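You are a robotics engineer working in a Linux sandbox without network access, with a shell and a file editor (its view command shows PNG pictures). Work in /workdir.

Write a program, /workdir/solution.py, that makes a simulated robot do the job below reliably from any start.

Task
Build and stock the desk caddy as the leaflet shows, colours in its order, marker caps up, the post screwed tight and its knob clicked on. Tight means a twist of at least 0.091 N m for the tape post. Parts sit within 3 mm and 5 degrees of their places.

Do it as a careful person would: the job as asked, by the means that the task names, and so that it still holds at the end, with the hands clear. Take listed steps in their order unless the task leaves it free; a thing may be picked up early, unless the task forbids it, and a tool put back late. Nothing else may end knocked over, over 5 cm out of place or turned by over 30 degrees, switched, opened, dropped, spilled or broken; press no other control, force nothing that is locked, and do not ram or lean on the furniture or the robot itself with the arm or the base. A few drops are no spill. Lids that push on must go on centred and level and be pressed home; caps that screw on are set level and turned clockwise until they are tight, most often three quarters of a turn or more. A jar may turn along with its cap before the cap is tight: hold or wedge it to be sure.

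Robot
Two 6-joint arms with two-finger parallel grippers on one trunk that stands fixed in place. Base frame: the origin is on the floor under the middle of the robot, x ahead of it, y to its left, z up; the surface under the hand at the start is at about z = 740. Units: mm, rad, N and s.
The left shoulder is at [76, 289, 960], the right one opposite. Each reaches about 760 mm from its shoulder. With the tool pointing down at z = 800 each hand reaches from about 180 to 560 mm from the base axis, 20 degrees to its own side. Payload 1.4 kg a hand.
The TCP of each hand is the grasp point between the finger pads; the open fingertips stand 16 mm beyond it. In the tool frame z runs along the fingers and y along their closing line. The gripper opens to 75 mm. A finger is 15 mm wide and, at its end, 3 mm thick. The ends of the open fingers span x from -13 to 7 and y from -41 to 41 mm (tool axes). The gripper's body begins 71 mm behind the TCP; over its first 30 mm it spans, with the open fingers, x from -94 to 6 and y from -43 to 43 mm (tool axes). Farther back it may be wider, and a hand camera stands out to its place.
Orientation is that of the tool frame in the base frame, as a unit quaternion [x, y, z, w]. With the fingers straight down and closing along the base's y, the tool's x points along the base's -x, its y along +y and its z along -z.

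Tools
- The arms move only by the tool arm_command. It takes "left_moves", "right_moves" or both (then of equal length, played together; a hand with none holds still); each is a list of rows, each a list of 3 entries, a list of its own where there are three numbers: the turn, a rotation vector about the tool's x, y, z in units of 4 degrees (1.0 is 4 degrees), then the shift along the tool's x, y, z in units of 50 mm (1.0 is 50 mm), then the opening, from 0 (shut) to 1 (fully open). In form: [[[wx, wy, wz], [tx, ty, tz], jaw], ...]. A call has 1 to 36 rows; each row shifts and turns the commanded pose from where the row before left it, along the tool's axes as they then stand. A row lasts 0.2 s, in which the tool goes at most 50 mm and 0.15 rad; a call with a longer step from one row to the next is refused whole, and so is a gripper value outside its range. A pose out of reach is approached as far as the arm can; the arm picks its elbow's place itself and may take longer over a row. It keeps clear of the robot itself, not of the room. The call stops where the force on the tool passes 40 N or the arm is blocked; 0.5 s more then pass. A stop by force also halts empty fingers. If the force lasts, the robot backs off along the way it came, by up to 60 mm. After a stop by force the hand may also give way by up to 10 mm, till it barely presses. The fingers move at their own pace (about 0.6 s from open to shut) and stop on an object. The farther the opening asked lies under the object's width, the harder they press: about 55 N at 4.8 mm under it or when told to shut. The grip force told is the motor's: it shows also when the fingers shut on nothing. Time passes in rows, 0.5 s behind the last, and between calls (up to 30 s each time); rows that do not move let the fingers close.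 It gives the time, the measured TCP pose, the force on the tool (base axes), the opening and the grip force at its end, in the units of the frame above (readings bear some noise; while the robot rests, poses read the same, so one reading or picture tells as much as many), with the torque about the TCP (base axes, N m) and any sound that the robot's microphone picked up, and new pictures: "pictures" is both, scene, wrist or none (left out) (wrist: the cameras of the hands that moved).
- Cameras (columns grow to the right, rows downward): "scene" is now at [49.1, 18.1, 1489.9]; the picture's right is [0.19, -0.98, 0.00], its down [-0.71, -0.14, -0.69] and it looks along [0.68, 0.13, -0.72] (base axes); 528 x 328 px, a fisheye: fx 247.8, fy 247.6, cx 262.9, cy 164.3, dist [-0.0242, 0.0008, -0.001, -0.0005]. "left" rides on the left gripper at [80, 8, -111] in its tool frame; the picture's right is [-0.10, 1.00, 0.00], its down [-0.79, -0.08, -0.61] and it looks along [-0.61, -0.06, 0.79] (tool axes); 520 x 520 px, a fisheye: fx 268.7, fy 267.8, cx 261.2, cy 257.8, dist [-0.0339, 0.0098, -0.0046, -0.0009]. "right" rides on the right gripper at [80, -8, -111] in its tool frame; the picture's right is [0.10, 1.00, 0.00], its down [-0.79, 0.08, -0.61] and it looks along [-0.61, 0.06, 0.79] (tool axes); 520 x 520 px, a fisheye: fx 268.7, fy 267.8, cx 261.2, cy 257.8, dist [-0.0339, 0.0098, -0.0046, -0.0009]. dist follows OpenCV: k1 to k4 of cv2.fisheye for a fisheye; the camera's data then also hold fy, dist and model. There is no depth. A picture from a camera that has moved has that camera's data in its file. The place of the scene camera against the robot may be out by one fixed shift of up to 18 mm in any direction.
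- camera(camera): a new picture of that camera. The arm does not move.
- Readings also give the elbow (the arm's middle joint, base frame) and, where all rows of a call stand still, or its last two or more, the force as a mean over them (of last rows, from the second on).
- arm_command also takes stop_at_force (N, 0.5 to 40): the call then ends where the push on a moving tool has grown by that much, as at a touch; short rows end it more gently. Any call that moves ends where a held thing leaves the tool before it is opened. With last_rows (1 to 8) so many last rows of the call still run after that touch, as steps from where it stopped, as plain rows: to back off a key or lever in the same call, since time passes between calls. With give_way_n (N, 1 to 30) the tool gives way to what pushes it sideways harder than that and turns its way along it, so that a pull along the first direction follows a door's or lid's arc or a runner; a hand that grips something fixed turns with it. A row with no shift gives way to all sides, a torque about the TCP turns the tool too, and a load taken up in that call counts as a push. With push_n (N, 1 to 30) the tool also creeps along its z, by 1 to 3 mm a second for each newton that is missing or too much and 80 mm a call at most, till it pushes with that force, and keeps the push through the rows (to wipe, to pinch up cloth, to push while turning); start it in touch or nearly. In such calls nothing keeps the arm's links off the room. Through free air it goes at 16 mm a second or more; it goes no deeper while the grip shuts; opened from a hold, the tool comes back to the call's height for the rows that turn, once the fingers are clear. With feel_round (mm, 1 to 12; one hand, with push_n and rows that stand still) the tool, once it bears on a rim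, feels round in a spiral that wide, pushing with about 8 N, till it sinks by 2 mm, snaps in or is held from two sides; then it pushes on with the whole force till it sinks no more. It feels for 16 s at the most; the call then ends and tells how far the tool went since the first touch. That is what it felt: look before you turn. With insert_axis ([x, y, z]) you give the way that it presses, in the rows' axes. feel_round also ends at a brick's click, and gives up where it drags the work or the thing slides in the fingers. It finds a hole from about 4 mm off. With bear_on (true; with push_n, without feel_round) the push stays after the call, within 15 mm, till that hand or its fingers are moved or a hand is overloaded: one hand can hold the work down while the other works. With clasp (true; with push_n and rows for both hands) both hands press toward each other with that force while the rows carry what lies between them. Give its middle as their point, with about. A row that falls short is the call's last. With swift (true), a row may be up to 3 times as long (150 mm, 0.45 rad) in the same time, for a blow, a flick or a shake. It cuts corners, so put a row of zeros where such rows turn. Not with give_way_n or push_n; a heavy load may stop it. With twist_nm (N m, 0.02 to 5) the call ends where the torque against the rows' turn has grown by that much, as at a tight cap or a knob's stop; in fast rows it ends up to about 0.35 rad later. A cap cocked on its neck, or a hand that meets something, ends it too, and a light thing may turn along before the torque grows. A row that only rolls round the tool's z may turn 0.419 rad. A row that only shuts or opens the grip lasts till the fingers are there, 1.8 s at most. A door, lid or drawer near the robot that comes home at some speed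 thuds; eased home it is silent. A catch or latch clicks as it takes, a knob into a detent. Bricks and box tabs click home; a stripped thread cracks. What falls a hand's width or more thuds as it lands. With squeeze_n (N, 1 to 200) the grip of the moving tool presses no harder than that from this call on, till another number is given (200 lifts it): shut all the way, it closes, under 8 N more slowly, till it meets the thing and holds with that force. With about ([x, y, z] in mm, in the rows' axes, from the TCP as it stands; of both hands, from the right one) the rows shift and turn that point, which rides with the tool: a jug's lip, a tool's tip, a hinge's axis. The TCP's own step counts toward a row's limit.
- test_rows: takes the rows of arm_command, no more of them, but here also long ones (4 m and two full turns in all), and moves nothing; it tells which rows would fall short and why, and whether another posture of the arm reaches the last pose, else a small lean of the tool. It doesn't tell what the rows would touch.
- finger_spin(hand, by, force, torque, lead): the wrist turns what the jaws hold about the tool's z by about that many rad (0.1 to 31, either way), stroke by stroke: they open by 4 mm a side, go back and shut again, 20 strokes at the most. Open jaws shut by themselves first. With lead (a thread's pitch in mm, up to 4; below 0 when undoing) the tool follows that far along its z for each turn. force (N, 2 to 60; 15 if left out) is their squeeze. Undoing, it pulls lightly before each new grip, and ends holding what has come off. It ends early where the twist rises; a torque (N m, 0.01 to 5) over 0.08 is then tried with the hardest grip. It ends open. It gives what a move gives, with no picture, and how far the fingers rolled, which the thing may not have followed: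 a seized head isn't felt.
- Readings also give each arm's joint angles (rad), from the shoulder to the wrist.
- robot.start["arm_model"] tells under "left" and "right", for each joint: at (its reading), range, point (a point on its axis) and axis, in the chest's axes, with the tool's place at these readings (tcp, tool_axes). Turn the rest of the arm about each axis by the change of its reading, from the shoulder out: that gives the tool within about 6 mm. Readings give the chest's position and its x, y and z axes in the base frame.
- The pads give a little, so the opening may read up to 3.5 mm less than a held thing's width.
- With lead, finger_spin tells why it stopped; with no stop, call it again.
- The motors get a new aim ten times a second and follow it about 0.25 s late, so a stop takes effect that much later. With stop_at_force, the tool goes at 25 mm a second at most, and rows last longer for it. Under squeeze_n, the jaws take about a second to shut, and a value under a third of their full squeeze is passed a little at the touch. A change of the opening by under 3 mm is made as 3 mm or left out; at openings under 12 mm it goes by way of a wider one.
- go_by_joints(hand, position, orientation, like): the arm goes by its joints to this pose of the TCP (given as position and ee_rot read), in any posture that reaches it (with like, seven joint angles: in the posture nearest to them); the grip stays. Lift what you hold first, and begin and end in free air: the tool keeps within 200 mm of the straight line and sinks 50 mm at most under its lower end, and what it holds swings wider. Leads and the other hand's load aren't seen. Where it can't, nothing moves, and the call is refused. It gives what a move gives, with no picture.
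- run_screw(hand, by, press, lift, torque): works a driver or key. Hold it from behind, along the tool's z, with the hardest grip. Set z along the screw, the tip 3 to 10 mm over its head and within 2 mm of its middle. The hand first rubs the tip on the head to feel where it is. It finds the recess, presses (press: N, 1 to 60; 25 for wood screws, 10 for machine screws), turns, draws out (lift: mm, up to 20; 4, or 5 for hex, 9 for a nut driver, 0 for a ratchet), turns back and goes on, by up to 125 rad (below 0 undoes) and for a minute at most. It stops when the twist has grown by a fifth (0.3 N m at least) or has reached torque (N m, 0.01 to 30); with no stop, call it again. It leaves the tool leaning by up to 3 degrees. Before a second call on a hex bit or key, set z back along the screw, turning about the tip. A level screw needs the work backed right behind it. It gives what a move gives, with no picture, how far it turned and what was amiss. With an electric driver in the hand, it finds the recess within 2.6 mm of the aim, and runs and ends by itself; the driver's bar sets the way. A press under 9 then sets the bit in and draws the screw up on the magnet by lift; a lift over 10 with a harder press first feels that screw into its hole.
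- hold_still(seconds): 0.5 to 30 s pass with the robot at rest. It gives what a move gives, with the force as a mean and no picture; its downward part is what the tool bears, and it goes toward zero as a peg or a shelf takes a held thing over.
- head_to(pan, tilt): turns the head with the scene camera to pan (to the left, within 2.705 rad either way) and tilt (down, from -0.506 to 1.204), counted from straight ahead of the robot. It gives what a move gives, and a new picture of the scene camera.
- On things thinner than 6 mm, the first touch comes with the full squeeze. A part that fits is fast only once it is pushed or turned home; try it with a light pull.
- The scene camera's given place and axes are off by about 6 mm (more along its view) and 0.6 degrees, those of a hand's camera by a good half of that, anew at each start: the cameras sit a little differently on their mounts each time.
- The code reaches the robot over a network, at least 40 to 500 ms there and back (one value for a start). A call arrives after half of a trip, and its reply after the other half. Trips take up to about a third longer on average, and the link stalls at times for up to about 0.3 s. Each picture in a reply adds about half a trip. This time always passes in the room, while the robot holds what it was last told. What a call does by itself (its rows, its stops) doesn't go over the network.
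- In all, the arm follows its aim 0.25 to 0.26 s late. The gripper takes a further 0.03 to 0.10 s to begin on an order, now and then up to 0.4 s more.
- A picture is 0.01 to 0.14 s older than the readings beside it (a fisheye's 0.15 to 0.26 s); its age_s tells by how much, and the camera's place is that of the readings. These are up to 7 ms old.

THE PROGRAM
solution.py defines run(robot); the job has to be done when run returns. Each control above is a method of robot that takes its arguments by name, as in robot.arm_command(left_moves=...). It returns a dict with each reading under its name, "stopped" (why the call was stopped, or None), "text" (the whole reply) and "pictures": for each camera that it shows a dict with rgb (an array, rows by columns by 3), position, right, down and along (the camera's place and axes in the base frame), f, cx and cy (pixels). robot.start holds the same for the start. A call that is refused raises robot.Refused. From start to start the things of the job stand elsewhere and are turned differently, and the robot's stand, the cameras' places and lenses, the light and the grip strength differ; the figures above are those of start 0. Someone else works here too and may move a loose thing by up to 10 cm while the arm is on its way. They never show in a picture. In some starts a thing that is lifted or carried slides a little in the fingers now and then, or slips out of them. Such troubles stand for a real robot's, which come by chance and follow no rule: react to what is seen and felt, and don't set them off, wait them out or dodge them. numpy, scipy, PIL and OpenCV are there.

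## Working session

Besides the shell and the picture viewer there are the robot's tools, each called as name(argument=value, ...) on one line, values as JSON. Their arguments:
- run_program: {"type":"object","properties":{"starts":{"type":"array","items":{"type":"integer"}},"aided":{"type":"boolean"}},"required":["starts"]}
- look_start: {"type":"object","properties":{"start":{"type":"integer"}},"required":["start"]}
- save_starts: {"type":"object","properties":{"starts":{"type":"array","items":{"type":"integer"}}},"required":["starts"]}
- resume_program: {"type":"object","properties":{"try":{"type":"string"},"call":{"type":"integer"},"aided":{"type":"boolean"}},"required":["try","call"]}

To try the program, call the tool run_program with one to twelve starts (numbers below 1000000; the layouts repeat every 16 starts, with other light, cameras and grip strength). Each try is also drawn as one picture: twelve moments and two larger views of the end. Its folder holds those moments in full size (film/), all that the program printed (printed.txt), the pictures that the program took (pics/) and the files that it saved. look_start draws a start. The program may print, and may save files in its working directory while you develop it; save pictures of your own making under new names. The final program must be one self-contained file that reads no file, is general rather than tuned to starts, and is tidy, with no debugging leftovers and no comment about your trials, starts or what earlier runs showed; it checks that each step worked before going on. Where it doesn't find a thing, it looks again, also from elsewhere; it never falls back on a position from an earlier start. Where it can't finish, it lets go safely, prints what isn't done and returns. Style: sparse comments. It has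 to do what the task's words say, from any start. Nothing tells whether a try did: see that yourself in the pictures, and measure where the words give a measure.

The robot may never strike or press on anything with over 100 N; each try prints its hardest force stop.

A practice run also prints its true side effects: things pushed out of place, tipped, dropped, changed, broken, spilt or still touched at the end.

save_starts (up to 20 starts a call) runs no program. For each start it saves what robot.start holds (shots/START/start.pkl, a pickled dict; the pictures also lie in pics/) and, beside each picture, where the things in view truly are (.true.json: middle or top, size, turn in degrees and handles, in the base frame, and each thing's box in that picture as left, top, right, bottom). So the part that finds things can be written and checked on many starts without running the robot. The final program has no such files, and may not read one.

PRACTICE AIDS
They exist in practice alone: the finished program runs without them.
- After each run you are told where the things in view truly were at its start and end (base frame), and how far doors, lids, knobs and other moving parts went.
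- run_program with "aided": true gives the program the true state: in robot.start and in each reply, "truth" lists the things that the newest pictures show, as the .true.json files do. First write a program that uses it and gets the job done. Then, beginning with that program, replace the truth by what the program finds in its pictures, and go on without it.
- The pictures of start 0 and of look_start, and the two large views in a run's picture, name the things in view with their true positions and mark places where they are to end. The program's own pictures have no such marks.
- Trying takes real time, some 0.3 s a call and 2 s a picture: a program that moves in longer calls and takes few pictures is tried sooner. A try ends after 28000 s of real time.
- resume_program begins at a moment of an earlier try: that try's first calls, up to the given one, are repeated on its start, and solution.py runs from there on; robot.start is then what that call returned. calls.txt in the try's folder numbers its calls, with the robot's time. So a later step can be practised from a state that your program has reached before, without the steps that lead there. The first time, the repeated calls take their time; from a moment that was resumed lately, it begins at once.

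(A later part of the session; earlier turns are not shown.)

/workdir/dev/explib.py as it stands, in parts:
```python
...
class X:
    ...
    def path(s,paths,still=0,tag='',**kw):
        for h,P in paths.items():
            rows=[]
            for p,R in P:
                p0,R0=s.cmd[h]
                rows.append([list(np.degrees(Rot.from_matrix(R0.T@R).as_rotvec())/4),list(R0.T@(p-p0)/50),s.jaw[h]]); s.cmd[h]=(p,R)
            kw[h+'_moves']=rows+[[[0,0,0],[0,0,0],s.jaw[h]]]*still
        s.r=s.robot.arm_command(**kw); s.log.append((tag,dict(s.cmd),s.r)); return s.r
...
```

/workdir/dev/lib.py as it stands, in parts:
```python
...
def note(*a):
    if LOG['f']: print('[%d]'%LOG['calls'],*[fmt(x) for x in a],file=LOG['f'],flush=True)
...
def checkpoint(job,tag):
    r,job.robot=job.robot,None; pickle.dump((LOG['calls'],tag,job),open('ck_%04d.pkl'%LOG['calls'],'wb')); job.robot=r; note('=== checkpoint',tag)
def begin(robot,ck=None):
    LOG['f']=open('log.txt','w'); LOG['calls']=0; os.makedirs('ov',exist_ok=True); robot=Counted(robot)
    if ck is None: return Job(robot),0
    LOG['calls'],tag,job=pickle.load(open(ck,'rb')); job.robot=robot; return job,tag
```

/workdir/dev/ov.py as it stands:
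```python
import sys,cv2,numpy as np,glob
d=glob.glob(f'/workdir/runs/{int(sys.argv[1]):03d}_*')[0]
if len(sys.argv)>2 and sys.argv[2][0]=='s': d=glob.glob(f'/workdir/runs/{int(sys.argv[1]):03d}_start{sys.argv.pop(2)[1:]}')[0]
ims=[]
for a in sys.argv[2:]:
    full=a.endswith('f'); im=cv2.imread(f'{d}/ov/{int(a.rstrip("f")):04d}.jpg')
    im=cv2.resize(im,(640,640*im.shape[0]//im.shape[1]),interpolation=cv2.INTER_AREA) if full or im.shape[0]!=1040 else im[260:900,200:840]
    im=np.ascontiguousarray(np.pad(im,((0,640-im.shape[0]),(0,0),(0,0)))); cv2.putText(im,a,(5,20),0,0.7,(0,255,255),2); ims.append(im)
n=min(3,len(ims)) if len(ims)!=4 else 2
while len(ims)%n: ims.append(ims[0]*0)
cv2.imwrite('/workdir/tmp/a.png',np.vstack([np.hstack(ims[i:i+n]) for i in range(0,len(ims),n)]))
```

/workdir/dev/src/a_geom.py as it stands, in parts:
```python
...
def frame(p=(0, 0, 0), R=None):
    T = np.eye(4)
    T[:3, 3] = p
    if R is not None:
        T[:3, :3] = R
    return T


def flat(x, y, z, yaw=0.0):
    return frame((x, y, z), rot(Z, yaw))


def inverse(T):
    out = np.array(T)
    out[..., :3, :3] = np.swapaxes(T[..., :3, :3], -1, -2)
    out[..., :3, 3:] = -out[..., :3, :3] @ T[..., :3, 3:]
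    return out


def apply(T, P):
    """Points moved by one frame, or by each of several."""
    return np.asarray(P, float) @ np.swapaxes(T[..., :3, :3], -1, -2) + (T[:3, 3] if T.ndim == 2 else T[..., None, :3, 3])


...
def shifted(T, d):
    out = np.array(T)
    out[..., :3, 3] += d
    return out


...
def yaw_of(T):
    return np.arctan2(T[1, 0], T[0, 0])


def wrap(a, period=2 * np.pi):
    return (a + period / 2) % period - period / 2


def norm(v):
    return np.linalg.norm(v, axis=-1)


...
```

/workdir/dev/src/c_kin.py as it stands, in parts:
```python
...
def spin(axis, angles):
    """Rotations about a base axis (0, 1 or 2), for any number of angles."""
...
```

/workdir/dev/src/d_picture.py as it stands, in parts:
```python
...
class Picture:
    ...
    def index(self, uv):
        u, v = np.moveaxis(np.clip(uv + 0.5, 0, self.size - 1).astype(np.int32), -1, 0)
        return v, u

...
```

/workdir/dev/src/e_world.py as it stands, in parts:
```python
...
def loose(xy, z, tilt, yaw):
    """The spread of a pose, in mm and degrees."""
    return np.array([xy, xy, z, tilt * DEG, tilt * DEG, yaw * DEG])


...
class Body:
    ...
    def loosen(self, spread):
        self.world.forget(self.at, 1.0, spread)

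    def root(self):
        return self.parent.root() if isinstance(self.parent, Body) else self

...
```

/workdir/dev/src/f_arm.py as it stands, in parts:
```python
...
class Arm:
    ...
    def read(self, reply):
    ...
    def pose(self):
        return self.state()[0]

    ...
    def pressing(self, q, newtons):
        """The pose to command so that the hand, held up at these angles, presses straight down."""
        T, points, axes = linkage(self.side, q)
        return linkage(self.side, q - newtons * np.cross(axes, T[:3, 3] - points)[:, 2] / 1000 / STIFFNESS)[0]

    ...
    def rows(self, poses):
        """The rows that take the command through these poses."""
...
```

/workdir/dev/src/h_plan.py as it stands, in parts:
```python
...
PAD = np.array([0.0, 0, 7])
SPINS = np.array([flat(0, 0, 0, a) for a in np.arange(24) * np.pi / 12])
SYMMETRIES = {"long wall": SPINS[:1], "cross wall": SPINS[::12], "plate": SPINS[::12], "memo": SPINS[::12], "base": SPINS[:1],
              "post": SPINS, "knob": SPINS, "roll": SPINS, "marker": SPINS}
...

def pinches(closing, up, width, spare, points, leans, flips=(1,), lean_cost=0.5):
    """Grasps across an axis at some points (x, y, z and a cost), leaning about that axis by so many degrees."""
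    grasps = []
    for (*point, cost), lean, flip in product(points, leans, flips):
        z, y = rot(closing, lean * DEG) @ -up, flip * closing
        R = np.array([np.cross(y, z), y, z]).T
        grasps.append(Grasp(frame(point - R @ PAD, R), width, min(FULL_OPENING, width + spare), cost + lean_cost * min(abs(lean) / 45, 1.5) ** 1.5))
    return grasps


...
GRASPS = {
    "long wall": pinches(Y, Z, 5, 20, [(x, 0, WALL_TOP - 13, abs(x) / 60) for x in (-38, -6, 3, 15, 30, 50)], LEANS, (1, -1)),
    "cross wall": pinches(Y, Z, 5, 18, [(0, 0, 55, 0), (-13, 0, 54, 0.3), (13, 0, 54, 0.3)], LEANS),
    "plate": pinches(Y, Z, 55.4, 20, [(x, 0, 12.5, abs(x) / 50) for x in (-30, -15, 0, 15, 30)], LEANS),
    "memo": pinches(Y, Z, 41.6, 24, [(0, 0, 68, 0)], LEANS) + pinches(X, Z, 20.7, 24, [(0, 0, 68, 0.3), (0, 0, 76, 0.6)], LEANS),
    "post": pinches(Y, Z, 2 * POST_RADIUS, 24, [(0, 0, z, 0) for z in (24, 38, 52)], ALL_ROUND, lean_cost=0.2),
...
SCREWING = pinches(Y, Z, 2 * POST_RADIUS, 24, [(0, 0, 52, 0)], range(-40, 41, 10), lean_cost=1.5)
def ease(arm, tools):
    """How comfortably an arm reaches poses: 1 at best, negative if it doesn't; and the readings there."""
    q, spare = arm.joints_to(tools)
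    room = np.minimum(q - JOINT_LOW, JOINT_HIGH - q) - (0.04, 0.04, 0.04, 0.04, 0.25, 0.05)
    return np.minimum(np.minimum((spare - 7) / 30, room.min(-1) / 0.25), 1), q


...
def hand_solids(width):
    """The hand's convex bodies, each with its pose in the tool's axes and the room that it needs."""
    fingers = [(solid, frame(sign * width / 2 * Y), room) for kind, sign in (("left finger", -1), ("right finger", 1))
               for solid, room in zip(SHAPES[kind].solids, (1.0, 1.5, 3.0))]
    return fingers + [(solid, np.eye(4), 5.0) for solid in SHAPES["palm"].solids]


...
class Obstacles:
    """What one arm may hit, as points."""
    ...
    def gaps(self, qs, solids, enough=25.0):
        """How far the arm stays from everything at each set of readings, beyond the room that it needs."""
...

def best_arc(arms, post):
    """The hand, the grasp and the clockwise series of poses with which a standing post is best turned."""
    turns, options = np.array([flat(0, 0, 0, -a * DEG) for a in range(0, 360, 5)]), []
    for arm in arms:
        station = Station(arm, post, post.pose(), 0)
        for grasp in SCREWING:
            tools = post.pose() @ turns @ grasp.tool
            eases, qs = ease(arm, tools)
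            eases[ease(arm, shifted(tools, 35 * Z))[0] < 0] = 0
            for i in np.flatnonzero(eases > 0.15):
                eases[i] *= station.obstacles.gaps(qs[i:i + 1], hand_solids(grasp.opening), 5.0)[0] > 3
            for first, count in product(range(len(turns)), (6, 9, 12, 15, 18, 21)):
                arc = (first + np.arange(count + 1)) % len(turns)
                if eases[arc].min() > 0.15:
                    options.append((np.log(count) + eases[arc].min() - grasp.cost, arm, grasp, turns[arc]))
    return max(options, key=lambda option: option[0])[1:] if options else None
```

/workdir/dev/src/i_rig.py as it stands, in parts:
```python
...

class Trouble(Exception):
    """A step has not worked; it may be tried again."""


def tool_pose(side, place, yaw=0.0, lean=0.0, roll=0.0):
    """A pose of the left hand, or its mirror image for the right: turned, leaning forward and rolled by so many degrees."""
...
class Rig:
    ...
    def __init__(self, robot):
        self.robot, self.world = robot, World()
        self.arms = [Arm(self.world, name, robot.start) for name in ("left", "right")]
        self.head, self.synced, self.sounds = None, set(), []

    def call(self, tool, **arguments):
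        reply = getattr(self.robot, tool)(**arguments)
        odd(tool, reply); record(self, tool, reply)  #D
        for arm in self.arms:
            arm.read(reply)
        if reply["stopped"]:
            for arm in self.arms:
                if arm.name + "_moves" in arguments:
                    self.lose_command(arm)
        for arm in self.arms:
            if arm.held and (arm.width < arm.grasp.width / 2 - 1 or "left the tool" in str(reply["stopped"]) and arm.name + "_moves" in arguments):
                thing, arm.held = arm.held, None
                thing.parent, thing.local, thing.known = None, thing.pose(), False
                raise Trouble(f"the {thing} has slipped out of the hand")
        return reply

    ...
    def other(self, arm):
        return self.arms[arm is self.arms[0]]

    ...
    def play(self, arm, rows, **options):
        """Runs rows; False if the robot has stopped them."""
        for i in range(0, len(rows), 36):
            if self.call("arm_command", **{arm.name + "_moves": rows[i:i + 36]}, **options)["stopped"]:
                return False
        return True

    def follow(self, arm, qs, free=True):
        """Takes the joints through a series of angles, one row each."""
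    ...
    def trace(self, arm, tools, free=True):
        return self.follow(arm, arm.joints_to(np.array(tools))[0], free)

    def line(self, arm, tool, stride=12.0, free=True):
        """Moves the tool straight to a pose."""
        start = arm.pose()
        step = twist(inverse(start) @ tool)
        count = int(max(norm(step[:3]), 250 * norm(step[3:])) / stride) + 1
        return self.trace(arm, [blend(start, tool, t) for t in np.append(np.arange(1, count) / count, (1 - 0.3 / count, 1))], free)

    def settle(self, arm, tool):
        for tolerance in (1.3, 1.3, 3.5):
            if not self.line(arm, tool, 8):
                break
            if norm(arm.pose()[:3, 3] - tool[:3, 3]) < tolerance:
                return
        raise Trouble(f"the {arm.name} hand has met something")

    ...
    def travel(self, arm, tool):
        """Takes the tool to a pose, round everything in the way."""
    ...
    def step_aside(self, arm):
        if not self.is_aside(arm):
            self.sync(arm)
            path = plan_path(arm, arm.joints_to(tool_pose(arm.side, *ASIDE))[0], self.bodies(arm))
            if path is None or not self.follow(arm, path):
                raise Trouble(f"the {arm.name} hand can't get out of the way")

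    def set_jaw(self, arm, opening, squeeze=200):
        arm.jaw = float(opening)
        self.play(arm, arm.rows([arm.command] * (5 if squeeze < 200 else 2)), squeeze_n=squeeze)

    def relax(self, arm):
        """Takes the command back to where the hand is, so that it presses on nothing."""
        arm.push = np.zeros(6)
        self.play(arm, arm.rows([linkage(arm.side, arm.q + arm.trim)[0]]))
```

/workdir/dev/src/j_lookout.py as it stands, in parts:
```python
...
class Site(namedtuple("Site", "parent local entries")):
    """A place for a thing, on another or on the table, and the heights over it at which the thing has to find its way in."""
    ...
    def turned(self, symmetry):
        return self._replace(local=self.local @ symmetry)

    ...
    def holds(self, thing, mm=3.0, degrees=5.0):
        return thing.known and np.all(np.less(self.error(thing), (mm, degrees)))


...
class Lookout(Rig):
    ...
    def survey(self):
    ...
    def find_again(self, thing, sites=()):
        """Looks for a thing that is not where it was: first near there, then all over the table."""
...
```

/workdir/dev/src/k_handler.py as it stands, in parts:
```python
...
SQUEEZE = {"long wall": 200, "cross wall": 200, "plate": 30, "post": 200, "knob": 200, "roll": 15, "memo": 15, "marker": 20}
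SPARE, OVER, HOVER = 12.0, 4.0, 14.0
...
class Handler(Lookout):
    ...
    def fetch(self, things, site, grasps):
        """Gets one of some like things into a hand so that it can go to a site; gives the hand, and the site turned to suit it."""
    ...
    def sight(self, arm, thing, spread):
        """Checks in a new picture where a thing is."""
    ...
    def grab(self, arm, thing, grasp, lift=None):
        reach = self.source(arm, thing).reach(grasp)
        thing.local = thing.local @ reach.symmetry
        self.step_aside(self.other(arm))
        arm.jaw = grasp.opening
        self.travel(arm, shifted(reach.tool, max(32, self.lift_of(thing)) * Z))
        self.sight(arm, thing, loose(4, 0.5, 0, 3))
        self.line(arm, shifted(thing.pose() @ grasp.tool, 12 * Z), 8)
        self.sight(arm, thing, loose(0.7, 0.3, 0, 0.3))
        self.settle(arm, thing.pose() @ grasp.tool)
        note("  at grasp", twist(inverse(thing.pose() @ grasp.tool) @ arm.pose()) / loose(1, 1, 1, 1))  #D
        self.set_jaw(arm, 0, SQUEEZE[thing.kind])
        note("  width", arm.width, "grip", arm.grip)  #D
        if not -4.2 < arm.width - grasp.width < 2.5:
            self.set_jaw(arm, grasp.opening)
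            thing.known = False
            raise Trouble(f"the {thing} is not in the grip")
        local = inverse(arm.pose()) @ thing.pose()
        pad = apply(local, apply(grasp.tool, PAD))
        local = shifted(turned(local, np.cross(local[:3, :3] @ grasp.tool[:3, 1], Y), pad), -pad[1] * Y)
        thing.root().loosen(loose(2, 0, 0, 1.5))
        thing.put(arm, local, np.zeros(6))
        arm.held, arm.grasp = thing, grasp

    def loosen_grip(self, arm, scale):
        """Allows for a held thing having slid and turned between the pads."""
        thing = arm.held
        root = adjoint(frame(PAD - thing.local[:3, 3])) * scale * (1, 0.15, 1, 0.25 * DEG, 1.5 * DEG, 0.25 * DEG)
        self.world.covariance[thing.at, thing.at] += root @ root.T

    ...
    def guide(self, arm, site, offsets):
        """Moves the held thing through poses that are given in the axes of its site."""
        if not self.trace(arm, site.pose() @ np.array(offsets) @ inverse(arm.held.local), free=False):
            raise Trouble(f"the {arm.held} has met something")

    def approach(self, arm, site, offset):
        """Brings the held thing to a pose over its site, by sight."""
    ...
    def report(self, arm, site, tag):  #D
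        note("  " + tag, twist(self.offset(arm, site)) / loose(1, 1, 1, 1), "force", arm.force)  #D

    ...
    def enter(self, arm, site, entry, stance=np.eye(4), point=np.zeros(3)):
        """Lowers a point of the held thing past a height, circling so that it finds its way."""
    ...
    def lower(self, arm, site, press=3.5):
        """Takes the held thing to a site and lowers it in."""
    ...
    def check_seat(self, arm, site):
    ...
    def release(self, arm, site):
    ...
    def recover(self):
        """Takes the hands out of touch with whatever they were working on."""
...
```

```bash
cd /workdir/dev/src; python - <<'EOF'
import re
def sub(f,a,b,n=1):
    s=open(f).read(); assert a in s,(f,a); open(f,'w').write(s.replace(a,b,n))
sub('i_rig.py','''        for arm in self.arms:
            arm.read(reply)
        if reply["stopped"]:''','''        self.sounds += str(reply.get("heard")) * ("heard" in reply)
        for arm in self.arms:
            arm.read(reply)
        if reply["stopped"]:''')
sub('i_rig.py','None, set(), []','None, set(), ""')
s=open('h_plan.py').read()
i=s.index('def best_arc')
s=s[:i]+'''def best_arc(arms, post):
    """The hand and the grasp with which a standing post is best turned, and the tool's poses about its foot, clockwise."""
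    turns, options, foot = spin(2, -np.arange(0, 360, 5) * DEG), [], post.pose()[:3, 3]
    for arm in arms:
        obstacles = Obstacles(arm, [post], other_arm=False)
        for grasp in SCREWING:
            tools = np.array([frame(R=R) for R in turns]) @ grasp.tool
            eases, qs = ease(arm, shifted(tools, foot))
            eases[ease(arm, shifted(tools, foot + 35 * Z))[0] < 0] = 0
            for i in np.flatnonzero(eases > 0.15):
                eases[i] *= obstacles.gaps(qs[i:i + 1], hand_solids(grasp.opening), 5.0)[0] > 3
            for first, count in product(range(len(turns)), (6, 9, 12, 15, 18, 21)):
                arc = (first + np.arange(count + 1)) % len(turns)
                if eases[arc].min() > 0.15:
                    options.append((np.log(count) + eases[arc].min() - grasp.cost, arm, grasp, tools[arc]))
    if not options:
        raise Trouble("no hand can turn the post")
    return max(options, key=lambda option: option[0])[1:]
'''
open('h_plan.py','w').write(s)
sub('i_rig.py','''class Trouble(Exception):
    """A step has not worked; it may be tried again."""


''','')
sub('h_plan.py','''def pinches(''','''class Trouble(Exception):
    """A step has not worked; it may be tried again."""


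def pinches(''')
sub('k_handler.py','''        self.set_jaw(arm, 0, SQUEEZE[thing.kind])
        note("  width", arm.width, "grip", arm.grip)  #D
        if not -4.2 < arm.width - grasp.width < 2.5:
            self.set_jaw(arm, grasp.opening)
            thing.known = False
            raise Trouble(f"the {thing} is not in the grip")
        local''','''        self.shut_on(arm, thing, grasp)
        local''')
sub('k_handler.py','''    def loosen_grip(''','''    def shut_on(self, arm, thing, grasp):
        self.set_jaw(arm, 0, SQUEEZE[thing.kind])
        note("  width", arm.width, "grip", arm.grip)  #D
        if not -4.2 < arm.width - grasp.width < 2.5:
            self.set_jaw(arm, grasp.opening)
            thing.known = False
            raise Trouble(f"the {thing} is not in the grip")

    def loosen_grip(''')
EOF
cat > l_job.py <<'EOF'
# ---------------------------------------------------------------- the job

PLATE_X, PLATE_Z = GROOVE_X + (SLOTS[2] + SLOTS[3]) / 2, GROOVE_FLOOR + WALL_TOP - 6.3
POST_Z, KNOB_Z, THREAD = BASE_TOP - POST_FOOT, 75.0, 4.3
Step = namedtuple("Step", "kind colour site insert")


class Job(Handler):
    def __init__(self, robot):
        super().__init__(robot)
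        self.placed = []

    def insist(self, task, *arguments):
        for attempt in range(8):
            try:
                return task(*arguments)
            except Trouble as trouble:
                note("TROUBLE", trouble)  #D
                self.recover()
                if attempt == 7:
                    raise

    def install(self, step):
        things = [thing for thing in self.things(step.kind, step.colour) if thing not in self.placed]
        for thing in [self.base] + [t.root() for t in things] + things:
            if not thing.known:
                self.find_again(thing, [step.site] * (thing in things))
        arm, site = self.fetch(things, step.site, GRASPS[step.kind])
        thing = arm.held
        step.insert(arm, site)
        self.release(arm, site)
        if not site.holds(thing):
            raise Trouble(f"the {thing} does not sit right")
        self.placed.append(thing)

    def corner_first(self, arm, site):
        """Sets one corner of a long wall into its groove, slides it to the end and lets the rest follow."""
        depth = site.entries[0]
        end = -np.sign(apply(inverse(arm.held.local), arm.camera.local[:3, 3])[0])

        def cornered(inward, aside, height, tilt):
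            return shifted(turned(np.eye(4), end * tilt * DEG * Y, 93.5 * end * X), (-end * inward, aside, height))
        self.approach(arm, site, cornered(5, 0, depth + OVER, 3.5))
        self.enter(arm, site, depth, cornered(5, 0, 0, 3.5), 93.5 * end * X)
        self.guide(arm, site, [cornered(inward, 0, -0.5, 3.5) for inward in np.linspace(4, -2.5, 6)]
                   + [cornered(-2.5 + 2.5 * t, 0.8 * np.sin(8 * np.pi * t), -3 * t, 3.5 * (1 - t)) for t in np.linspace(0, 1, 25)])
        self.report(arm, site, "level")  #D
        self.check_seat(arm, site)

    def straight_in(self, arm, site):
        self.lower(arm, site)
        self.check_seat(arm, site)

    def click_on(self, arm, site):
        self.sounds = ""
        self.lower(arm, site, -2)
        q = arm.q
        for newtons in range(6, 48, 4):
            pressed = self.play(arm, arm.rows([arm.pressing(q, newtons)] * 3))
            self.report(arm, site, f"press {newtons}")  #D
            if "snap" in self.sounds or "click" in self.sounds:
                return
            if not pressed:
                break
        raise Trouble("the knob has not clicked")

    def stroke(self, arm, post, grasp, tools, piece, press, limit):
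        """Grips the post, turns it till the twist passes a limit, lets go and turns back; gives the twists on the way."""
        foot, twists = post.pose()[:3, 3], []
        self.settle(arm, shifted(tools[0], foot))
        self.shut_on(arm, post, grasp)
        for i in range(1, len(tools), piece):
            self.trace(arm, shifted(tools[i:i + piece], foot - press * Z), free=False)
            twists.append(arm.torque[2])
            aside = (apply(arm.pose(), PAD) - foot) * (1, 1, 0)
            if twists[-1] > limit or norm(aside) > 5:
                break
        note("  twists", np.array(twists) * 100, "aside", aside, "force", arm.force)  #D
        self.relax(arm)
        self.set_jaw(arm, grasp.opening)
        self.trace(arm, shifted(tools[:i + piece][::-1], foot + aside))
        post.loosen(loose(0.1, 0.7, 0.1, 0))
        self.sight(arm, post, loose(4, 0, 0, 5))
        return twists

    def screw_tight(self):
        post = self.things("post")[0]
        arm, grasp, tools = best_arc(self.arms, post)
        note("arc", arm.name, "lean", np.degrees(np.arccos(-grasp.tool[2, 2])), len(tools))  #D
        self.step_aside(self.other(arm))
        arm.jaw = grasp.opening
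        self.travel(arm, shifted(tools[0], post.pose()[:3, 3] + 32 * Z))
        self.sight(arm, post, loose(2, 0, 0, 1))
        proofs = 0
        for _ in range(50):
            near, before = post.local[2, 3] < POST_Z + 1.3, yaw_of(self.base.pose())
            twists = self.stroke(arm, post, grasp, tools, 1 if near else 4, 5 if near else 2, 0.3)
            dragged = wrap(before - yaw_of(self.base.pose()))
            note("  post", post.local[:3, 3], "base", self.base.pose()[:3, 3], "dragged", dragged / DEG)  #D
            proofs = proofs + 1 if twists[-1] > 0.3 else 0
            if proofs > 2:
                break
        self.line(arm, shifted(arm.pose(), 40 * Z), 8)

    def steps(self):
        def at(x, y, z, *entries, yaw=0.0):
            return Site(self.base, flat(x, y, z, yaw), entries)
        far_first = sorted((GROOVE_Y, -GROOVE_Y), key=lambda y: -apply(self.base.pose(), y * Y)[0])
        steps = [Step("long wall", None, at(GROOVE_X, y, GROOVE_FLOOR, BASE_TOP - GROOVE_FLOOR), self.corner_first) for y in far_first]
        steps += [Step("cross wall", None, at(GROOVE_X + x, 0, BASE_TOP, 50.8, 25.6, yaw=np.pi / 2), self.straight_in) for x in SLOTS]
        steps.append(Step("plate", None, at(PLATE_X, 0, PLATE_Z, 21.3, 13, 6.3), self.straight_in))
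        steps.append(Step("post", None, at(STUD_X, 0, POST_Z + THREAD, 10), self.straight_in))
        for i, colour in enumerate(ROLL_COLOURS):
            z = BASE_TOP + i * ROLL_HEIGHT
            steps.append(Step("roll", colour, at(STUD_X, 0, z, POST_Z + POST_LENGTH - z), self.straight_in))
        steps.append(Step("knob", None, at(STUD_X, 0, KNOB_Z, 14, 11), self.click_on))
        steps += [Step("memo", colour, at(GROOVE_X + (a + b) / 2, 0, BASE_TOP, 65.8, 50.8), self.straight_in) for colour, a, b in zip(MEMO_COLOURS, SLOTS, SLOTS[1:])]
        return steps + [Step("marker", colour, at(PLATE_X + x, 0, BASE_TOP, 60.5), self.straight_in) for colour, x in zip(MARKER_COLOURS, HOLES)]
EOF
cat > /workdir/solution.py <<'EOF'
import sys; sys.path.insert(0,'/workdir/dev')
from lib import *
def run(robot):
    job,first=begin(robot)
    job.survey(); checkpoint(job,0)
    for i,step in enumerate(job.steps()):
        job.insist(job.install,step); checkpoint(job,i+1)
        if step.kind=='post': job.insist(job.screw_tight); checkpoint(job,'tight')
EOF
nproc; free -g
```

```text
2
               total        used        free      shared  buff/cache   available
Mem:               3           0           3           0           0           3
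Swap:              0           0           0
```

run_program(starts=[14,6])

```text
start 14: the program crashed; ended at 897 s after 495 calls; force stops 0; side effects: none; picture: runs/029_start14/film.png
truly, at the start (base frame, mm): caddy base middle [464.0, 97.0, 753.0], turned -101.0 degrees; long caddy wall middle [298.0, 74.0, 772.0], turned -85.0 degrees; long caddy wall middle [340.0, 77.0, 772.0], turned -85.0 degrees; caddy cross wall middle [519.0, 412.0, 777.0], turned -38.0 degrees; caddy cross wall middle [496.0, 382.0, 777.0], turned -38.0 degrees; caddy cross wall middle [473.0, 353.0, 777.0], turned -38.0 degrees; caddy cross wall middle [449.0, 323.0, 777.0], turned -38.0 degrees; marker plate middle [329.0, 405.0, 748.0], turned -171.0 degrees; red felt marker middle [496.0, -200.0, 805.0], turned -101.0 degrees; blue felt marker middle [513.0, -110.0, 805.0], turned -101.0 degrees; green felt marker middle [504.0, -155.0, 805.0], turned -101.0 degrees; yellow memo block middle [339.0, 230.0, 779.0], turned 161.0 degrees; pink memo block middle [255.0, 282.0, 779.0], turned 170.0 degrees; purple tape roll middle [345.0, -190.0, 747.0], turned 10.0 degrees; orange tape roll middle [413.0, -197.0, 747.0], turned -175.0 degrees; black tape roll middle [397.0, -118.0, 747.0], turned 152.0 degrees
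truly, at the end (base frame, mm): caddy base middle [472.0, 89.0, 753.0], turned -105.0 degrees; long caddy wall middle [458.0, 132.0, 775.0], turned -105.0 degrees; long caddy wall middle [506.0, 118.0, 775.0], turned -105.0 degrees; caddy cross wall middle [488.0, 148.0, 787.0], turned -15.0 degrees; caddy cross wall middle [504.0, 204.0, 787.0], turned -15.0 degrees; caddy cross wall middle [496.0, 176.0, 787.0], turned -15.0 degrees; caddy cross wall middle [460.0, 47.0, 787.0], turned -15.0 degrees; marker plate middle [475.0, 98.0, 806.0], turned 75.0 degrees; red felt marker middle [496.0, -200.0, 805.0], turned -101.0 degrees; blue felt marker middle [513.0, -110.0, 805.0], turned -101.0 degrees; green felt marker middle [504.0, -155.0, 805.0], turned -101.0 degrees; yellow memo block middle [339.0, 230.0, 779.0], turned 161.0 degrees; pink memo block middle [255.0, 282.0, 779.0], turned 170.0 degrees; purple tape roll middle [290.0, -124.0, 747.0], turned 9.0 degrees; orange tape roll middle [413.0, -197.0, 747.0], turned -175.0 degrees; black tape roll middle [397.0, -118.0, 747.0], turned 152.0 degrees
Traceback (most recent call last):
  File "solution.py", line 7, in run
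    job.insist(job.install,step); checkpoint(job,i+1)
    ~~~~~~~~~~^^^^^^^^^^^^^^^^^^
  File "/workdir/dev/src/l_job.py", line 16, in insist
    return task(*arguments)
  File "/workdir/dev/src/l_job.py", line 27, in install
    self.find_again(thing, [step.site] * (thing in things))
    ~~~~~~~~~~~~~~~^^^^^^^^^^^^^^^^^^^^^^^^^^^^^^^^^^^^^^^^
  File "/workdir/dev/src/j_lookout.py", line 112, in find_again
    pictures += self.inspect(point, 3 if len(points) == 1 else 1)
                ~~~~~~~~~~~~^^^^^^^^^^^^^^^^^^^^^^^^^^^^^^^^^^^^^
  File "/workdir/dev/src/j_lookout.py", line 98, in inspect
    for arm, tool in self.views(point, count):
                     ~~~~~~~~~~^^^^^^^^^^^^^^
  File "/workdir/dev/src/j_lookout.py", line 85, in views
    tools = np.concatenate([shifted(turns, point - apply(turns, eye + far * unit((-0.3, 0, 0.95)))) for far in (270, 340)])
                            ~~~~~~~^^^^^^^^^^^^^^^^^^^^^^^^^^^^^^^^^^^^^^^^^^^^^^^^^^^^^^^^^^^^^^^^
  File "/workdir/dev/src/a_geom.py", line 67, in shifted
    out[..., :3, 3] += d
ValueError: non-broadcastable output operand with shape (54,3) doesn't match the broadcast shape (54,54,3)

start 6: the program crashed; ended at 876 s after 448 calls; force stops 0; side effects: none; picture: runs/029_start6/film.png
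truly, at the start (base frame, mm): caddy base middle [485.0, 99.0, 753.0], turned -83.0 degrees; long caddy wall middle [290.0, 134.0, 772.0], turned -79.0 degrees; long caddy wall middle [331.0, 142.0, 772.0], turned -79.0 degrees; caddy cross wall middle [414.0, 409.0, 777.0], turned 27.0 degrees; caddy cross wall middle [431.0, 375.0, 777.0], turned 27.0 degrees; caddy cross wall middle [448.0, 341.0, 777.0], turned 27.0 degrees; caddy cross wall middle [466.0, 307.0, 777.0], turned 27.0 degrees; marker plate middle [290.0, 461.0, 748.0], turned -31.0 degrees; red felt marker middle [530.0, -216.0, 805.0], turned -90.0 degrees; blue felt marker middle [530.0, -124.0, 805.0], turned -90.0 degrees; green felt marker middle [530.0, -170.0, 805.0], turned -90.0 degrees; yellow memo block middle [310.0, 306.0, 779.0], turned -141.0 degrees; pink memo block middle [636.0, 432.0, 779.0], turned -93.0 degrees; purple tape roll middle [354.0, -86.0, 747.0], turned 179.0 degrees; orange tape roll middle [281.0, -94.0, 747.0], turned 48.0 degrees; black tape roll middle [656.0, -209.0, 747.0], turned -94.0 degrees
truly, at the end (base frame, mm): caddy base middle [511.0, 95.0, 753.0], turned -99.0 degrees; long caddy wall middle [492.0, 137.0, 775.0], turned -99.0 degrees; long caddy wall middle [542.0, 129.0, 775.0], turned -99.0 degrees; caddy cross wall middle [505.0, 52.0, 787.0], turned -8.0 degrees; caddy cross wall middle [521.0, 156.0, 787.0], turned -8.0 degrees; caddy cross wall middle [525.0, 185.0, 787.0], turned -9.0 degrees; caddy cross wall middle [529.0, 213.0, 787.0], turned -9.0 degrees; marker plate middle [513.0, 105.0, 806.0], turned -98.0 degrees; red felt marker middle [530.0, -216.0, 805.0], turned -90.0 degrees; blue felt marker middle [530.0, -124.0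, 805.0], turned -90.0 degrees; green felt marker middle [530.0, -170.0, 805.0], turned -90.0 degrees; yellow memo block middle [310.0, 306.0, 779.0], turned -141.0 degrees; pink memo block middle [636.0, 432.0, 779.0], turned -93.0 degrees; purple tape roll middle [354.0, -86.0, 747.0], turned 179.0 degrees; orange tape roll middle [281.0, -94.0, 747.0], turned 48.0 degrees; white tape roll middle [373.0, -219.0, 747.0], turned -179.0 degrees
Traceback (most recent call last):
  File "solution.py", line 8, in run
    if step.kind=='post': job.insist(job.screw_tight); checkpoint(job,'tight')
                          ~~~~~~~~~~^^^^^^^^^^^^^^^^^
  File "/workdir/dev/src/l_job.py", line 16, in insist
    return task(*arguments)
  File "/workdir/dev/src/l_job.py", line 93, in screw_tight
    self.sight(arm, post, loose(2, 0, 0, 1))
    ~~~~~~~~~~^^^^^^^^^^^^^^^^^^^^^^^^^^^^^^
  File "/workdir/dev/src/k_handler.py", line 95, in sight
    raise Trouble(f"the {lost} is not where it was")
lib.Trouble: the post is not where it was
```

```bash
cd /workdir; grep -n -E "TROUBLE|checkpoint|STOP|ODD|SHORT|plan|released|entry" runs/029_start14/log.txt | cut -d: -f2- | cut -c1-150 | head -60; grep -E "arc|twists|dragged" runs/029_start14/log.txt | cut -c1-220; tail -5 runs/029_start14/log.txt
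```

```text
[23] === checkpoint 0
[23] plan long wall left 1.80 lean 0.00 (3.0 0.0 50.8) None
[38]   entry 6.00 (0.4 -0.7 -0.9) (-5.7 3.2 1.3)
[44]   released (0.6 0.3 -0.6 -0.3 -0.1 0.0)
[44] === checkpoint 1
[44] plan long wall left 1.80 lean 0.00 (3.0 0.0 50.8) None
[58]   entry 6.00 (0.7 -0.5 0.5) (-5.5 3.1 2.5)
[64]   released (0.6 0.0 -0.4 -0.3 -0.2 0.2)
[64] === checkpoint 2
[64] plan cross wall left 1.85 lean 0.00 (0.0 0.0 62.0) None
[78]   entry 50.80 (-2.1 -1.0 41.6) (3.2 0.3 0.4)
[80]   entry 25.60 (-1.8 -0.7 17.3) (-5.9 1.6 0.1)
[81] TROUBLE the cross wall is held up
[89]   entry 50.80 (-0.9 -0.2 44.8) (-1.2 0.0 0.2)
[91]   entry 25.60 (-2.6 0.1 16.8) (-4.3 2.0 0.3)
[97]   released (0.3 0.1 0.5 0.1 0.3 -0.3)
[97] === checkpoint 3
[97] plan cross wall left 1.85 lean 0.00 (0.0 0.0 62.0) None
[112]   entry 50.80 (-0.3 -0.2 44.1) (1.4 0.4 1.0)
[114]   entry 25.60 (-0.0 -0.2 19.5) (-0.5 1.2 1.2)
[121]   released (0.0 0.4 0.2 0.3 -0.2 -0.0)
[121] === checkpoint 4
[121] plan cross wall left 1.80 lean 10.00 (-1.2 0.0 61.9) None
[128] TROUBLE the left hand has met something
[130] plan cross wall left 1.80 lean 10.00 (-1.2 0.0 61.9) None
[145]   entry 50.80 (-0.6 0.3 42.0) (2.3 -1.5 0.8)
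[147]   entry 25.60 (-0.4 -0.2 18.3) (1.1 0.6 0.7)
[153]   released (0.2 0.2 0.5 0.6 0.1 0.0)
[153] === checkpoint 5
[153] plan cross wall left 1.80 lean 10.00 (-1.2 0.0 61.9) None
[167]   entry 50.80 (0.1 0.3 45.2) (-0.6 -0.6 1.2)
[169]   entry 25.60 (-0.6 0.6 18.2) (-2.7 1.5 0.2)
[175]   released (0.0 0.4 0.5 0.2 0.3 -0.1)
[175] === checkpoint 6
[175] plan plate left 1.89 lean 10.00 (1.2 0.0 19.4) None
[189]   entry 21.30 (1.2 -1.3 21.9) (0.8 -1.1 1.6)
[190]   entry 21.30 (0.9 0.1 20.2) (2.2 -1.3 3.6)
[191]   entry 21.30 (-0.1 2.4 13.0) (4.3 -2.6 -1.9)
[192]   entry 13 (-0.0 0.0 6.8) (3.7 -0.8 2.0)
[193]   entry 6.30 (0.1 -3.2 4.9) (-0.3 -0.1 2.6)
[194]   entry 6.30 (0.1 -2.3 4.4) (2.4 -0.5 3.5)
[195]   entry 6.30 (0.7 -2.2 4.7) (5.8 -1.7 2.0)
[196]   entry 6.30 (1.1 -0.8 4.0) (-5.0 0.7 1.8)
[197]   entry 6.30 (0.3 -1.3 4.8) (5.6 -0.8 1.1)
[198]   entry 6.30 (-0.1 -0.5 4.7) (3.6 -0.4 0.5)
[198] TROUBLE the plate does not go in
[206]   entry 21.30 (0.3 -1.2 12.7) (-4.1 3.2 1.1)
[207]   entry 13 (0.8 0.6 6.1) (-2.9 1.6 1.3)
[208]   entry 6.30 (-1.1 0.1 5.5) (-4.6 3.8 2.5)
[209]   entry 6.30 (-1.1 0.4 5.5) (-2.6 2.1 3.0)
[210]   entry 6.30 (-1.2 -1.0 0.4) (-4.0 3.7 1.1)
[216]   released (-0.9 -0.4 0.2 -0.1 0.1 -0.1)
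[216] === checkpoint 7
[216] plan post left 1.63 lean 50.00 (5.4 0.0 56.5) None
[231]   entry 10 (0.2 0.4 4.4) (-0.8 3.7 1.1)
[237]   released (0.4 0.3 0.7 -0.2 0.0 0.0)
[237] === checkpoint 8
[337] TROUBLE the left hand has met something
[491] === checkpoint tight
[491] plan purple roll left 1.12 lean 20.00 (2.4 0.0 18.1) None
[237] arc left lean 10.00 22
[247]   twists (9.0 10.0 8.0 5.0 9.0 10.0) aside (-0.6 0.7 0.0) force (-9.0 8.4 -0.8)
[251]   post (106.7 -0.1 14.2) base (471.5 98.9 739.0) dragged 0.17
[261]   twists (2.0 8.0 7.0 10.0 3.0 8.0) aside (0.2 0.1 0.0) force (0.1 0.0 1.5)
[265]   post (106.6 -0.0 13.9) base (471.2 98.9 739.0) dragged -0.01
[275]   twists (8.0 8.0 6.0 9.0 8.0 4.0) aside (0.3 0.2 0.0) force (-1.9 2.6 1.8)
[279]   post (106.5 0.0 13.5) base (471.1 99.2 739.1) dragged -0.01
[288]   twists (8.0 8.0 9.0 8.0 10.0 4.0) aside (-0.8 -0.9 0.0) force (-4.0 4.0 1.9)
[292]   post (106.5 0.1 13.3) base (470.5 98.2 739.1) dragged 0.16
[301]   twists (8.0 9.0 14.0 9.0 7.0 6.0) aside (0.4 0.2 0.0) force (2.3 1.4 3.3)
[305]   post (106.4 0.1 12.9) base (470.7 98.2 739.1) dragged -0.14
[330]   twists (12.0 12.0 9.0 15.0 8.0 12.0 7.0 6.0 11.0 7.0 8.0 6.0 3.0 10.0 10.0 4.0 8.0 6.0 11.0 9.0 7.0) aside (-0.5 -1.8 0.0) force (8.0 -3.9 5.4)
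[334]   post (106.4 0.1 12.8) base (470.5 97.6 739.1) dragged 0.00
[339] arc left lean 10.00 22
[366]   twists (10.0 8.0 8.0 8.0 6.0 7.0 5.0 4.0 6.0 10.0 12.0 9.0 13.0 5.0 8.0 8.0 11.0 10.0 6.0 14.0 6.0) aside (0.1 0.7 0.0) force (-2.5 3.8 3.1)
[370]   post (106.4 0.1 12.4) base (470.3 97.5 739.1) dragged -0.01
[395]   twists (10.0 8.0 9.0 7.0 7.0 9.0 7.0 9.0 10.0 9.0 6.0 7.0 10.0 7.0 6.0 10.0 5.0 8.0 9.0 12.0 9.0) aside (0.2 0.1 0.0) force (3.8 -0.9 5.6)
[399]   post (106.3 0.1 12.0) base (470.3 97.3 739.2) dragged -0.08
[424]   twists (6.0 7.0 4.0 11.0 11.0 10.0 4.0 7.0 7.0 5.0 6.0 6.0 7.0 12.0 12.0 5.0 7.0 10.0 9.0 12.0 6.0) aside (-0.5 -2.6 0.0) force (-0.2 2.2 5.9)
[428]   post (106.3 0.2 11.8) base (470.3 96.4 739.2) dragged -0.10
[453]   twists (7.0 12.0 8.0 13.0 6.0 8.0 6.0 10.0 9.0 8.0 8.0 2.0 6.0 8.0 4.0 6.0 12.0 6.0 11.0 10.0 5.0) aside (0.2 -2.0 0.0) force (-2.0 0.2 6.3)
[457]   post (106.3 0.2 11.6) base (470.2 95.0 739.2) dragged -0.18
[468]   twists (6.0 7.0 9.0 14.0 14.0 21.0 21.0 31.0) aside (-0.9 -0.8 0.0) force (-1.5 2.2 4.9)
[472]   post (106.3 0.2 11.3) base (470.4 94.5 739.2) dragged -0.09
[477]   twists (41.0) aside (0.1 -1.2 0.0) force (-0.7 -0.2 4.6)
[481]   post (106.2 0.1 11.3) base (474.5 93.0 739.2) dragged 1.91
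[486]   twists (39.0) aside (-0.5 -1.2 0.0) force (3.5 -4.1 6.5)
[490]   post (106.2 0.0 11.5) base (478.7 91.8 739.2) dragged 1.89
[490]   post (106.2 0.0 11.5) base (478.7 91.8 739.2) dragged 1.89
[491] === checkpoint tight
[491] plan purple roll left 1.12 lean 20.00 (2.4 0.0 18.1) None
[493]   sight purple roll <e0.30 c0.00 s1.00 n142 NO>
[493] TROUBLE the purple roll is not where it was
```

```bash
cd /workdir; grep -E "TROUBLE|checkpoint|STOP|ODD|SHORT|plan|released|entry|arc|twists|dragged" runs/029_start6/log.txt | cut -c1-170; tail -8 runs/029_start6/log.txt; sed -n '/^\[12[0-9]\]/p' runs/029_start14/log.txt;  sed -n '/^\[33[4-9]\]/p' runs/029_start14/log.txt
```

```text
[23] === checkpoint 0
[23] plan long wall left 1.75 lean 10.00 (1.8 0.0 50.7) None
[39]   entry 6.00 (-0.6 -0.6 -1.5) (-4.5 1.7 0.0)
[45]   released (-0.1 0.4 -0.9 0.1 -0.1 0.1)
[45] === checkpoint 1
[45] plan long wall left 1.80 lean 0.00 (3.0 0.0 50.8) None
[60]   entry 6.00 (1.4 1.8 6.4) (-3.9 4.0 2.5)
[61]   entry 6.00 (0.4 -0.5 0.3) (-2.3 1.9 0.6)
[67]   released (0.4 0.2 -0.3 -0.3 -0.0 0.1)
[67] === checkpoint 2
[67] plan cross wall left 1.80 lean 0.00 (0.0 0.0 62.0) None
[81]   entry 50.80 (-0.6 0.1 42.0) (-0.9 -0.2 0.8)
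[83]   entry 25.60 (-1.5 0.1 16.4) (-6.5 0.3 -0.5)
[89]   released (0.2 0.1 0.9 0.3 0.1 0.1)
[89] === checkpoint 3
[89] plan cross wall left 1.80 lean 10.00 (-1.2 0.0 61.9) None
[104]   entry 50.80 (-0.4 -0.0 45.5) (-1.2 1.0 0.2)
[106]   entry 25.60 (-0.2 -0.1 19.5) (-0.9 -0.3 1.1)
[113]   released (0.2 -0.1 0.6 0.2 0.4 -0.0)
[113] === checkpoint 4
[113] plan cross wall left 1.80 lean 10.00 (-1.2 0.0 61.9) None
[127]   entry 50.80 (-0.4 0.2 45.1) (-2.9 0.5 0.6)
[129]   entry 25.60 (0.5 -0.0 19.4) (-0.3 -1.3 1.1)
[136]   released (0.3 -0.4 0.5 0.2 0.3 -0.1)
[136] === checkpoint 5
[136] plan cross wall left 1.70 lean 20.00 (-2.4 0.0 61.6) None
[150]   entry 50.80 (-0.2 -0.2 45.8) (2.0 -0.8 0.7)
[152]   entry 25.60 (-0.6 -0.0 19.1) (2.9 -1.2 0.6)
[159]   released (0.4 -0.1 -0.1 0.2 0.7 0.2)
[159] === checkpoint 6
[159] plan plate left 1.80 lean 10.00 (-1.2 0.0 19.4) None
[174]   entry 21.30 (-0.0 -0.7 13.4) (-5.6 3.7 0.1)
[175]   entry 13 (0.9 -0.1 6.9) (-2.3 0.8 -0.5)
[176]   entry 6.30 (1.2 -0.0 1.7) (-3.0 1.8 0.6)
[182]   released (0.5 -0.0 -0.1 -0.3 0.0 0.1)
[182] === checkpoint 7
[182] plan post right 1.55 lean 60.00 (-6.1 0.0 41.5) None
[199]   entry 10 (1.5 -0.2 4.8) (0.0 -0.5 1.6)
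[205]   released (-0.2 -0.5 -0.2 0.3 -0.3 0.1)
[205] === checkpoint 8
[205] arc right lean 20.00 19
[216]   twists (9.0 6.0 11.0 9.0 13.0) aside (-0.9 -0.1 0.0) force (-2.1 -3.6 0.4)
[220]   post (106.5 0.2 15.1) base (487.9 88.1 739.3) dragged -0.14
[229]   twists (7.0 11.0 10.0 12.0 6.0) aside (2.7 -1.1 0.0) force (-5.3 -4.9 -0.6)
[233]   post (106.3 0.1 14.8) base (489.5 86.9 739.3) dragged -0.56
[240]   twists (5.0 4.0 10.0 6.0 7.0) aside (-1.2 -0.4 0.0) force (-6.5 -5.4 -0.1)
[244]   post (106.3 0.0 14.6) base (489.7 86.4 739.3) dragged 0.09
[251]   twists (7.0 6.0 5.0 4.0 9.0) aside (-1.5 -0.3 0.0) force (-6.9 -6.4 0.4)
[255]   post (106.2 0.0 14.3) base (489.7 86.1 739.3) dragged 0.09
[258] TROUBLE the right hand has met something
[260] arc right lean 20.00 22
[270]   twists (10.0 10.0 7.0 10.0 8.0 7.0) aside (-0.7 -0.1 0.0) force (-5.8 -4.9 0.5)
[274]   post (106.1 0.0 13.8) base (489.9 86.1 739.3) dragged -0.01
[277] TROUBLE the right hand has met something
[279] arc right lean 20.00 22
[291]   twists (8.0 8.0 5.0 10.0 10.0 8.0) aside (-0.7 -0.1 0.0) force (-6.1 -5.4 0.0)
[295]   post (106.0 -0.0 13.3) base (490.2 85.9 739.3) dragged -0.09
[303]   twists (7.0 9.0 6.0 15.0 7.0 9.0) aside (-0.5 -0.0 0.0) force (-7.2 -5.9 0.6)
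[307]   post (106.0 -0.0 13.2) base (490.3 85.9 739.3) dragged -0.07
[317]   twists (5.0 11.0 7.0 9.0 8.0 9.0) aside (-1.2 -1.8 0.0) force (-12.2 -9.9 0.0)
[321]   post (105.9 -0.0 12.8) base (490.6 84.3 739.3) dragged 0.08
[345]   twists (2.0 2.0 11.0 7.0 12.0 4.0 6.0 0.0 9.0 9.0 5.0 10.0 9.0 15.0 5.0 8.0 12.0 9.0 13.0 13.0 11.0) aside (-0.8 -0.1 0.0) force (-11.7 -10.2 1.0)
[349]   post (105.9 -0.1 12.3) base (490.8 84.3 739.3) dragged 0.32
[373]   twists (7.0 6.0 10.0 7.0 7.0 7.0 9.0 8.0 7.0 9.0 11.0 12.0 9.0 10.0 12.0 9.0 7.0 12.0 8.0 12.0 9.0) aside (-0.2 0.1 0.0) force (-7.9 -5.6 0.9)
[377]   post (106.0 -0.1 12.1) base (490.6 84.5 739.3) dragged 0.12
[380] TROUBLE the right hand has met something
[382] arc right lean 20.00 22
[406]   twists (4.0 7.0 4.0 15.0 5.0 2.0 9.0 8.0 7.0 6.0 9.0 6.0 8.0 10.0 15.0 18.0 21.0 22.0 31.0) aside (1.2 -1.6 0.0) force (-5.9 -6.0 1.9)
[410]   post (106.0 -0.1 11.8) base (494.7 83.3 739.3) dragged 1.85
[417]   twists (16.0 23.0 43.0) aside (-2.2 0.6 0.0) force (8.1 3.0 0.5)
[421]   post (106.1 -0.1 12.4) base (501.9 84.7 739.3) dragged 5.34
[426]   twists (42.0) aside (-3.4 -1.1 0.0) force (4.9 2.1 1.4)
[430] TROUBLE the post is not where it was
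[432] arc right lean 20.00 22
[434] TROUBLE the post is not where it was
[436] arc right lean 20.00 22
[438] TROUBLE the post is not where it was
[440] arc right lean 20.00 22
[442] TROUBLE the post is not where it was
[444] arc right lean 20.00 22
[446] TROUBLE the post is not where it was
[438]   sight post None
[438] TROUBLE the post is not where it was
[440] arc right lean 20.00 22
[442]   sight post None
[442] TROUBLE the post is not where it was
[444] arc right lean 20.00 22
[446]   sight post None
[446] TROUBLE the post is not where it was
[121]   sight cross wall <e0.85 c0.63 s0.56 n120>
[121]   released (0.0 0.4 0.2 0.3 -0.2 -0.0)
[121] === checkpoint 4
[121] plan cross wall left 1.80 lean 10.00 (-1.2 0.0 61.9) None
[123]   sight cross wall <e0.81 c0.37 s0.68 n96>
[125]   sight cross wall <e0.80 c0.61 s0.61 n128>
[128] TROUBLE the left hand has met something
[334]   sight post <e0.82 c0.00 s0.97 n154>
[334]   post (106.4 0.1 12.8) base (470.5 97.6 739.1) dragged 0.00
[337] TROUBLE the left hand has met something
[339] arc left lean 10.00 22
```

```bash
cd /workdir; sed -n '/^\[4[0-3][0-9]\]/p' runs/029_start6/log.txt | cut -c1-150; cd dev; python ov.py 29 s6 377f 410f 421f 430f; cat st.py
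```

```text
[406]   twists (4.0 7.0 4.0 15.0 5.0 2.0 9.0 8.0 7.0 6.0 9.0 6.0 8.0 10.0 15.0 18.0 21.0 22.0 31.0) aside (1.2 -1.6 0.0) force (-5.9 -6.0 1.9)
[410]   sight post <e0.64 c0.00 s0.88 n138>
[410]   post (106.0 -0.1 11.8) base (494.7 83.3 739.3) dragged 1.85
[414]   width 25.70 grip 49.80
[417]   twists (16.0 23.0 43.0) aside (-2.2 0.6 0.0) force (8.1 3.0 0.5)
[421]   sight post <e0.74 c0.00 s0.82 n126>
[421]   post (106.1 -0.1 12.4) base (501.9 84.7 739.3) dragged 5.34
[425]   width 25.70 grip 50.00
[426]   twists (42.0) aside (-3.4 -1.1 0.0) force (4.9 2.1 1.4)
[430]   sight post <e0.59 c0.00 s0.77 n118>
[430] TROUBLE the post is not where it was
[432] arc right lean 20.00 22
[434]   sight post None
[434] TROUBLE the post is not where it was
[436] arc right lean 20.00 22
[438]   sight post None
[438] TROUBLE the post is not where it was
from lib import *
def load(run):
    out=[]
    for p in glob.glob(f'../runs/{run:03d}_*/stiff.pkl'):
        f=open(p,'rb')
        while True:
            try: out.append(pickle.load(f))
            except EOFError: break
    return out
if __name__=='__main__':
    D=load(int(sys.argv[1])); side=int(sys.argv[2]); last=None; A=[];B=[]
    for n,tool,s,qc,q,F,M,mf,st in D:
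        if s!=side: continue
        T,P,ax=linkage(s,q); J=np.r_[np.cross(ax,T[:3,3]-P).T/1000,ax.T]
        tau=J.T@np.r_[F,M]
        print(n,tool[:5],'dq',((qc-q)*1e3).round(0),'moved',None if last is None else ((q-last)*1e3).round(0),'tau',tau.round(2)); last=q
```

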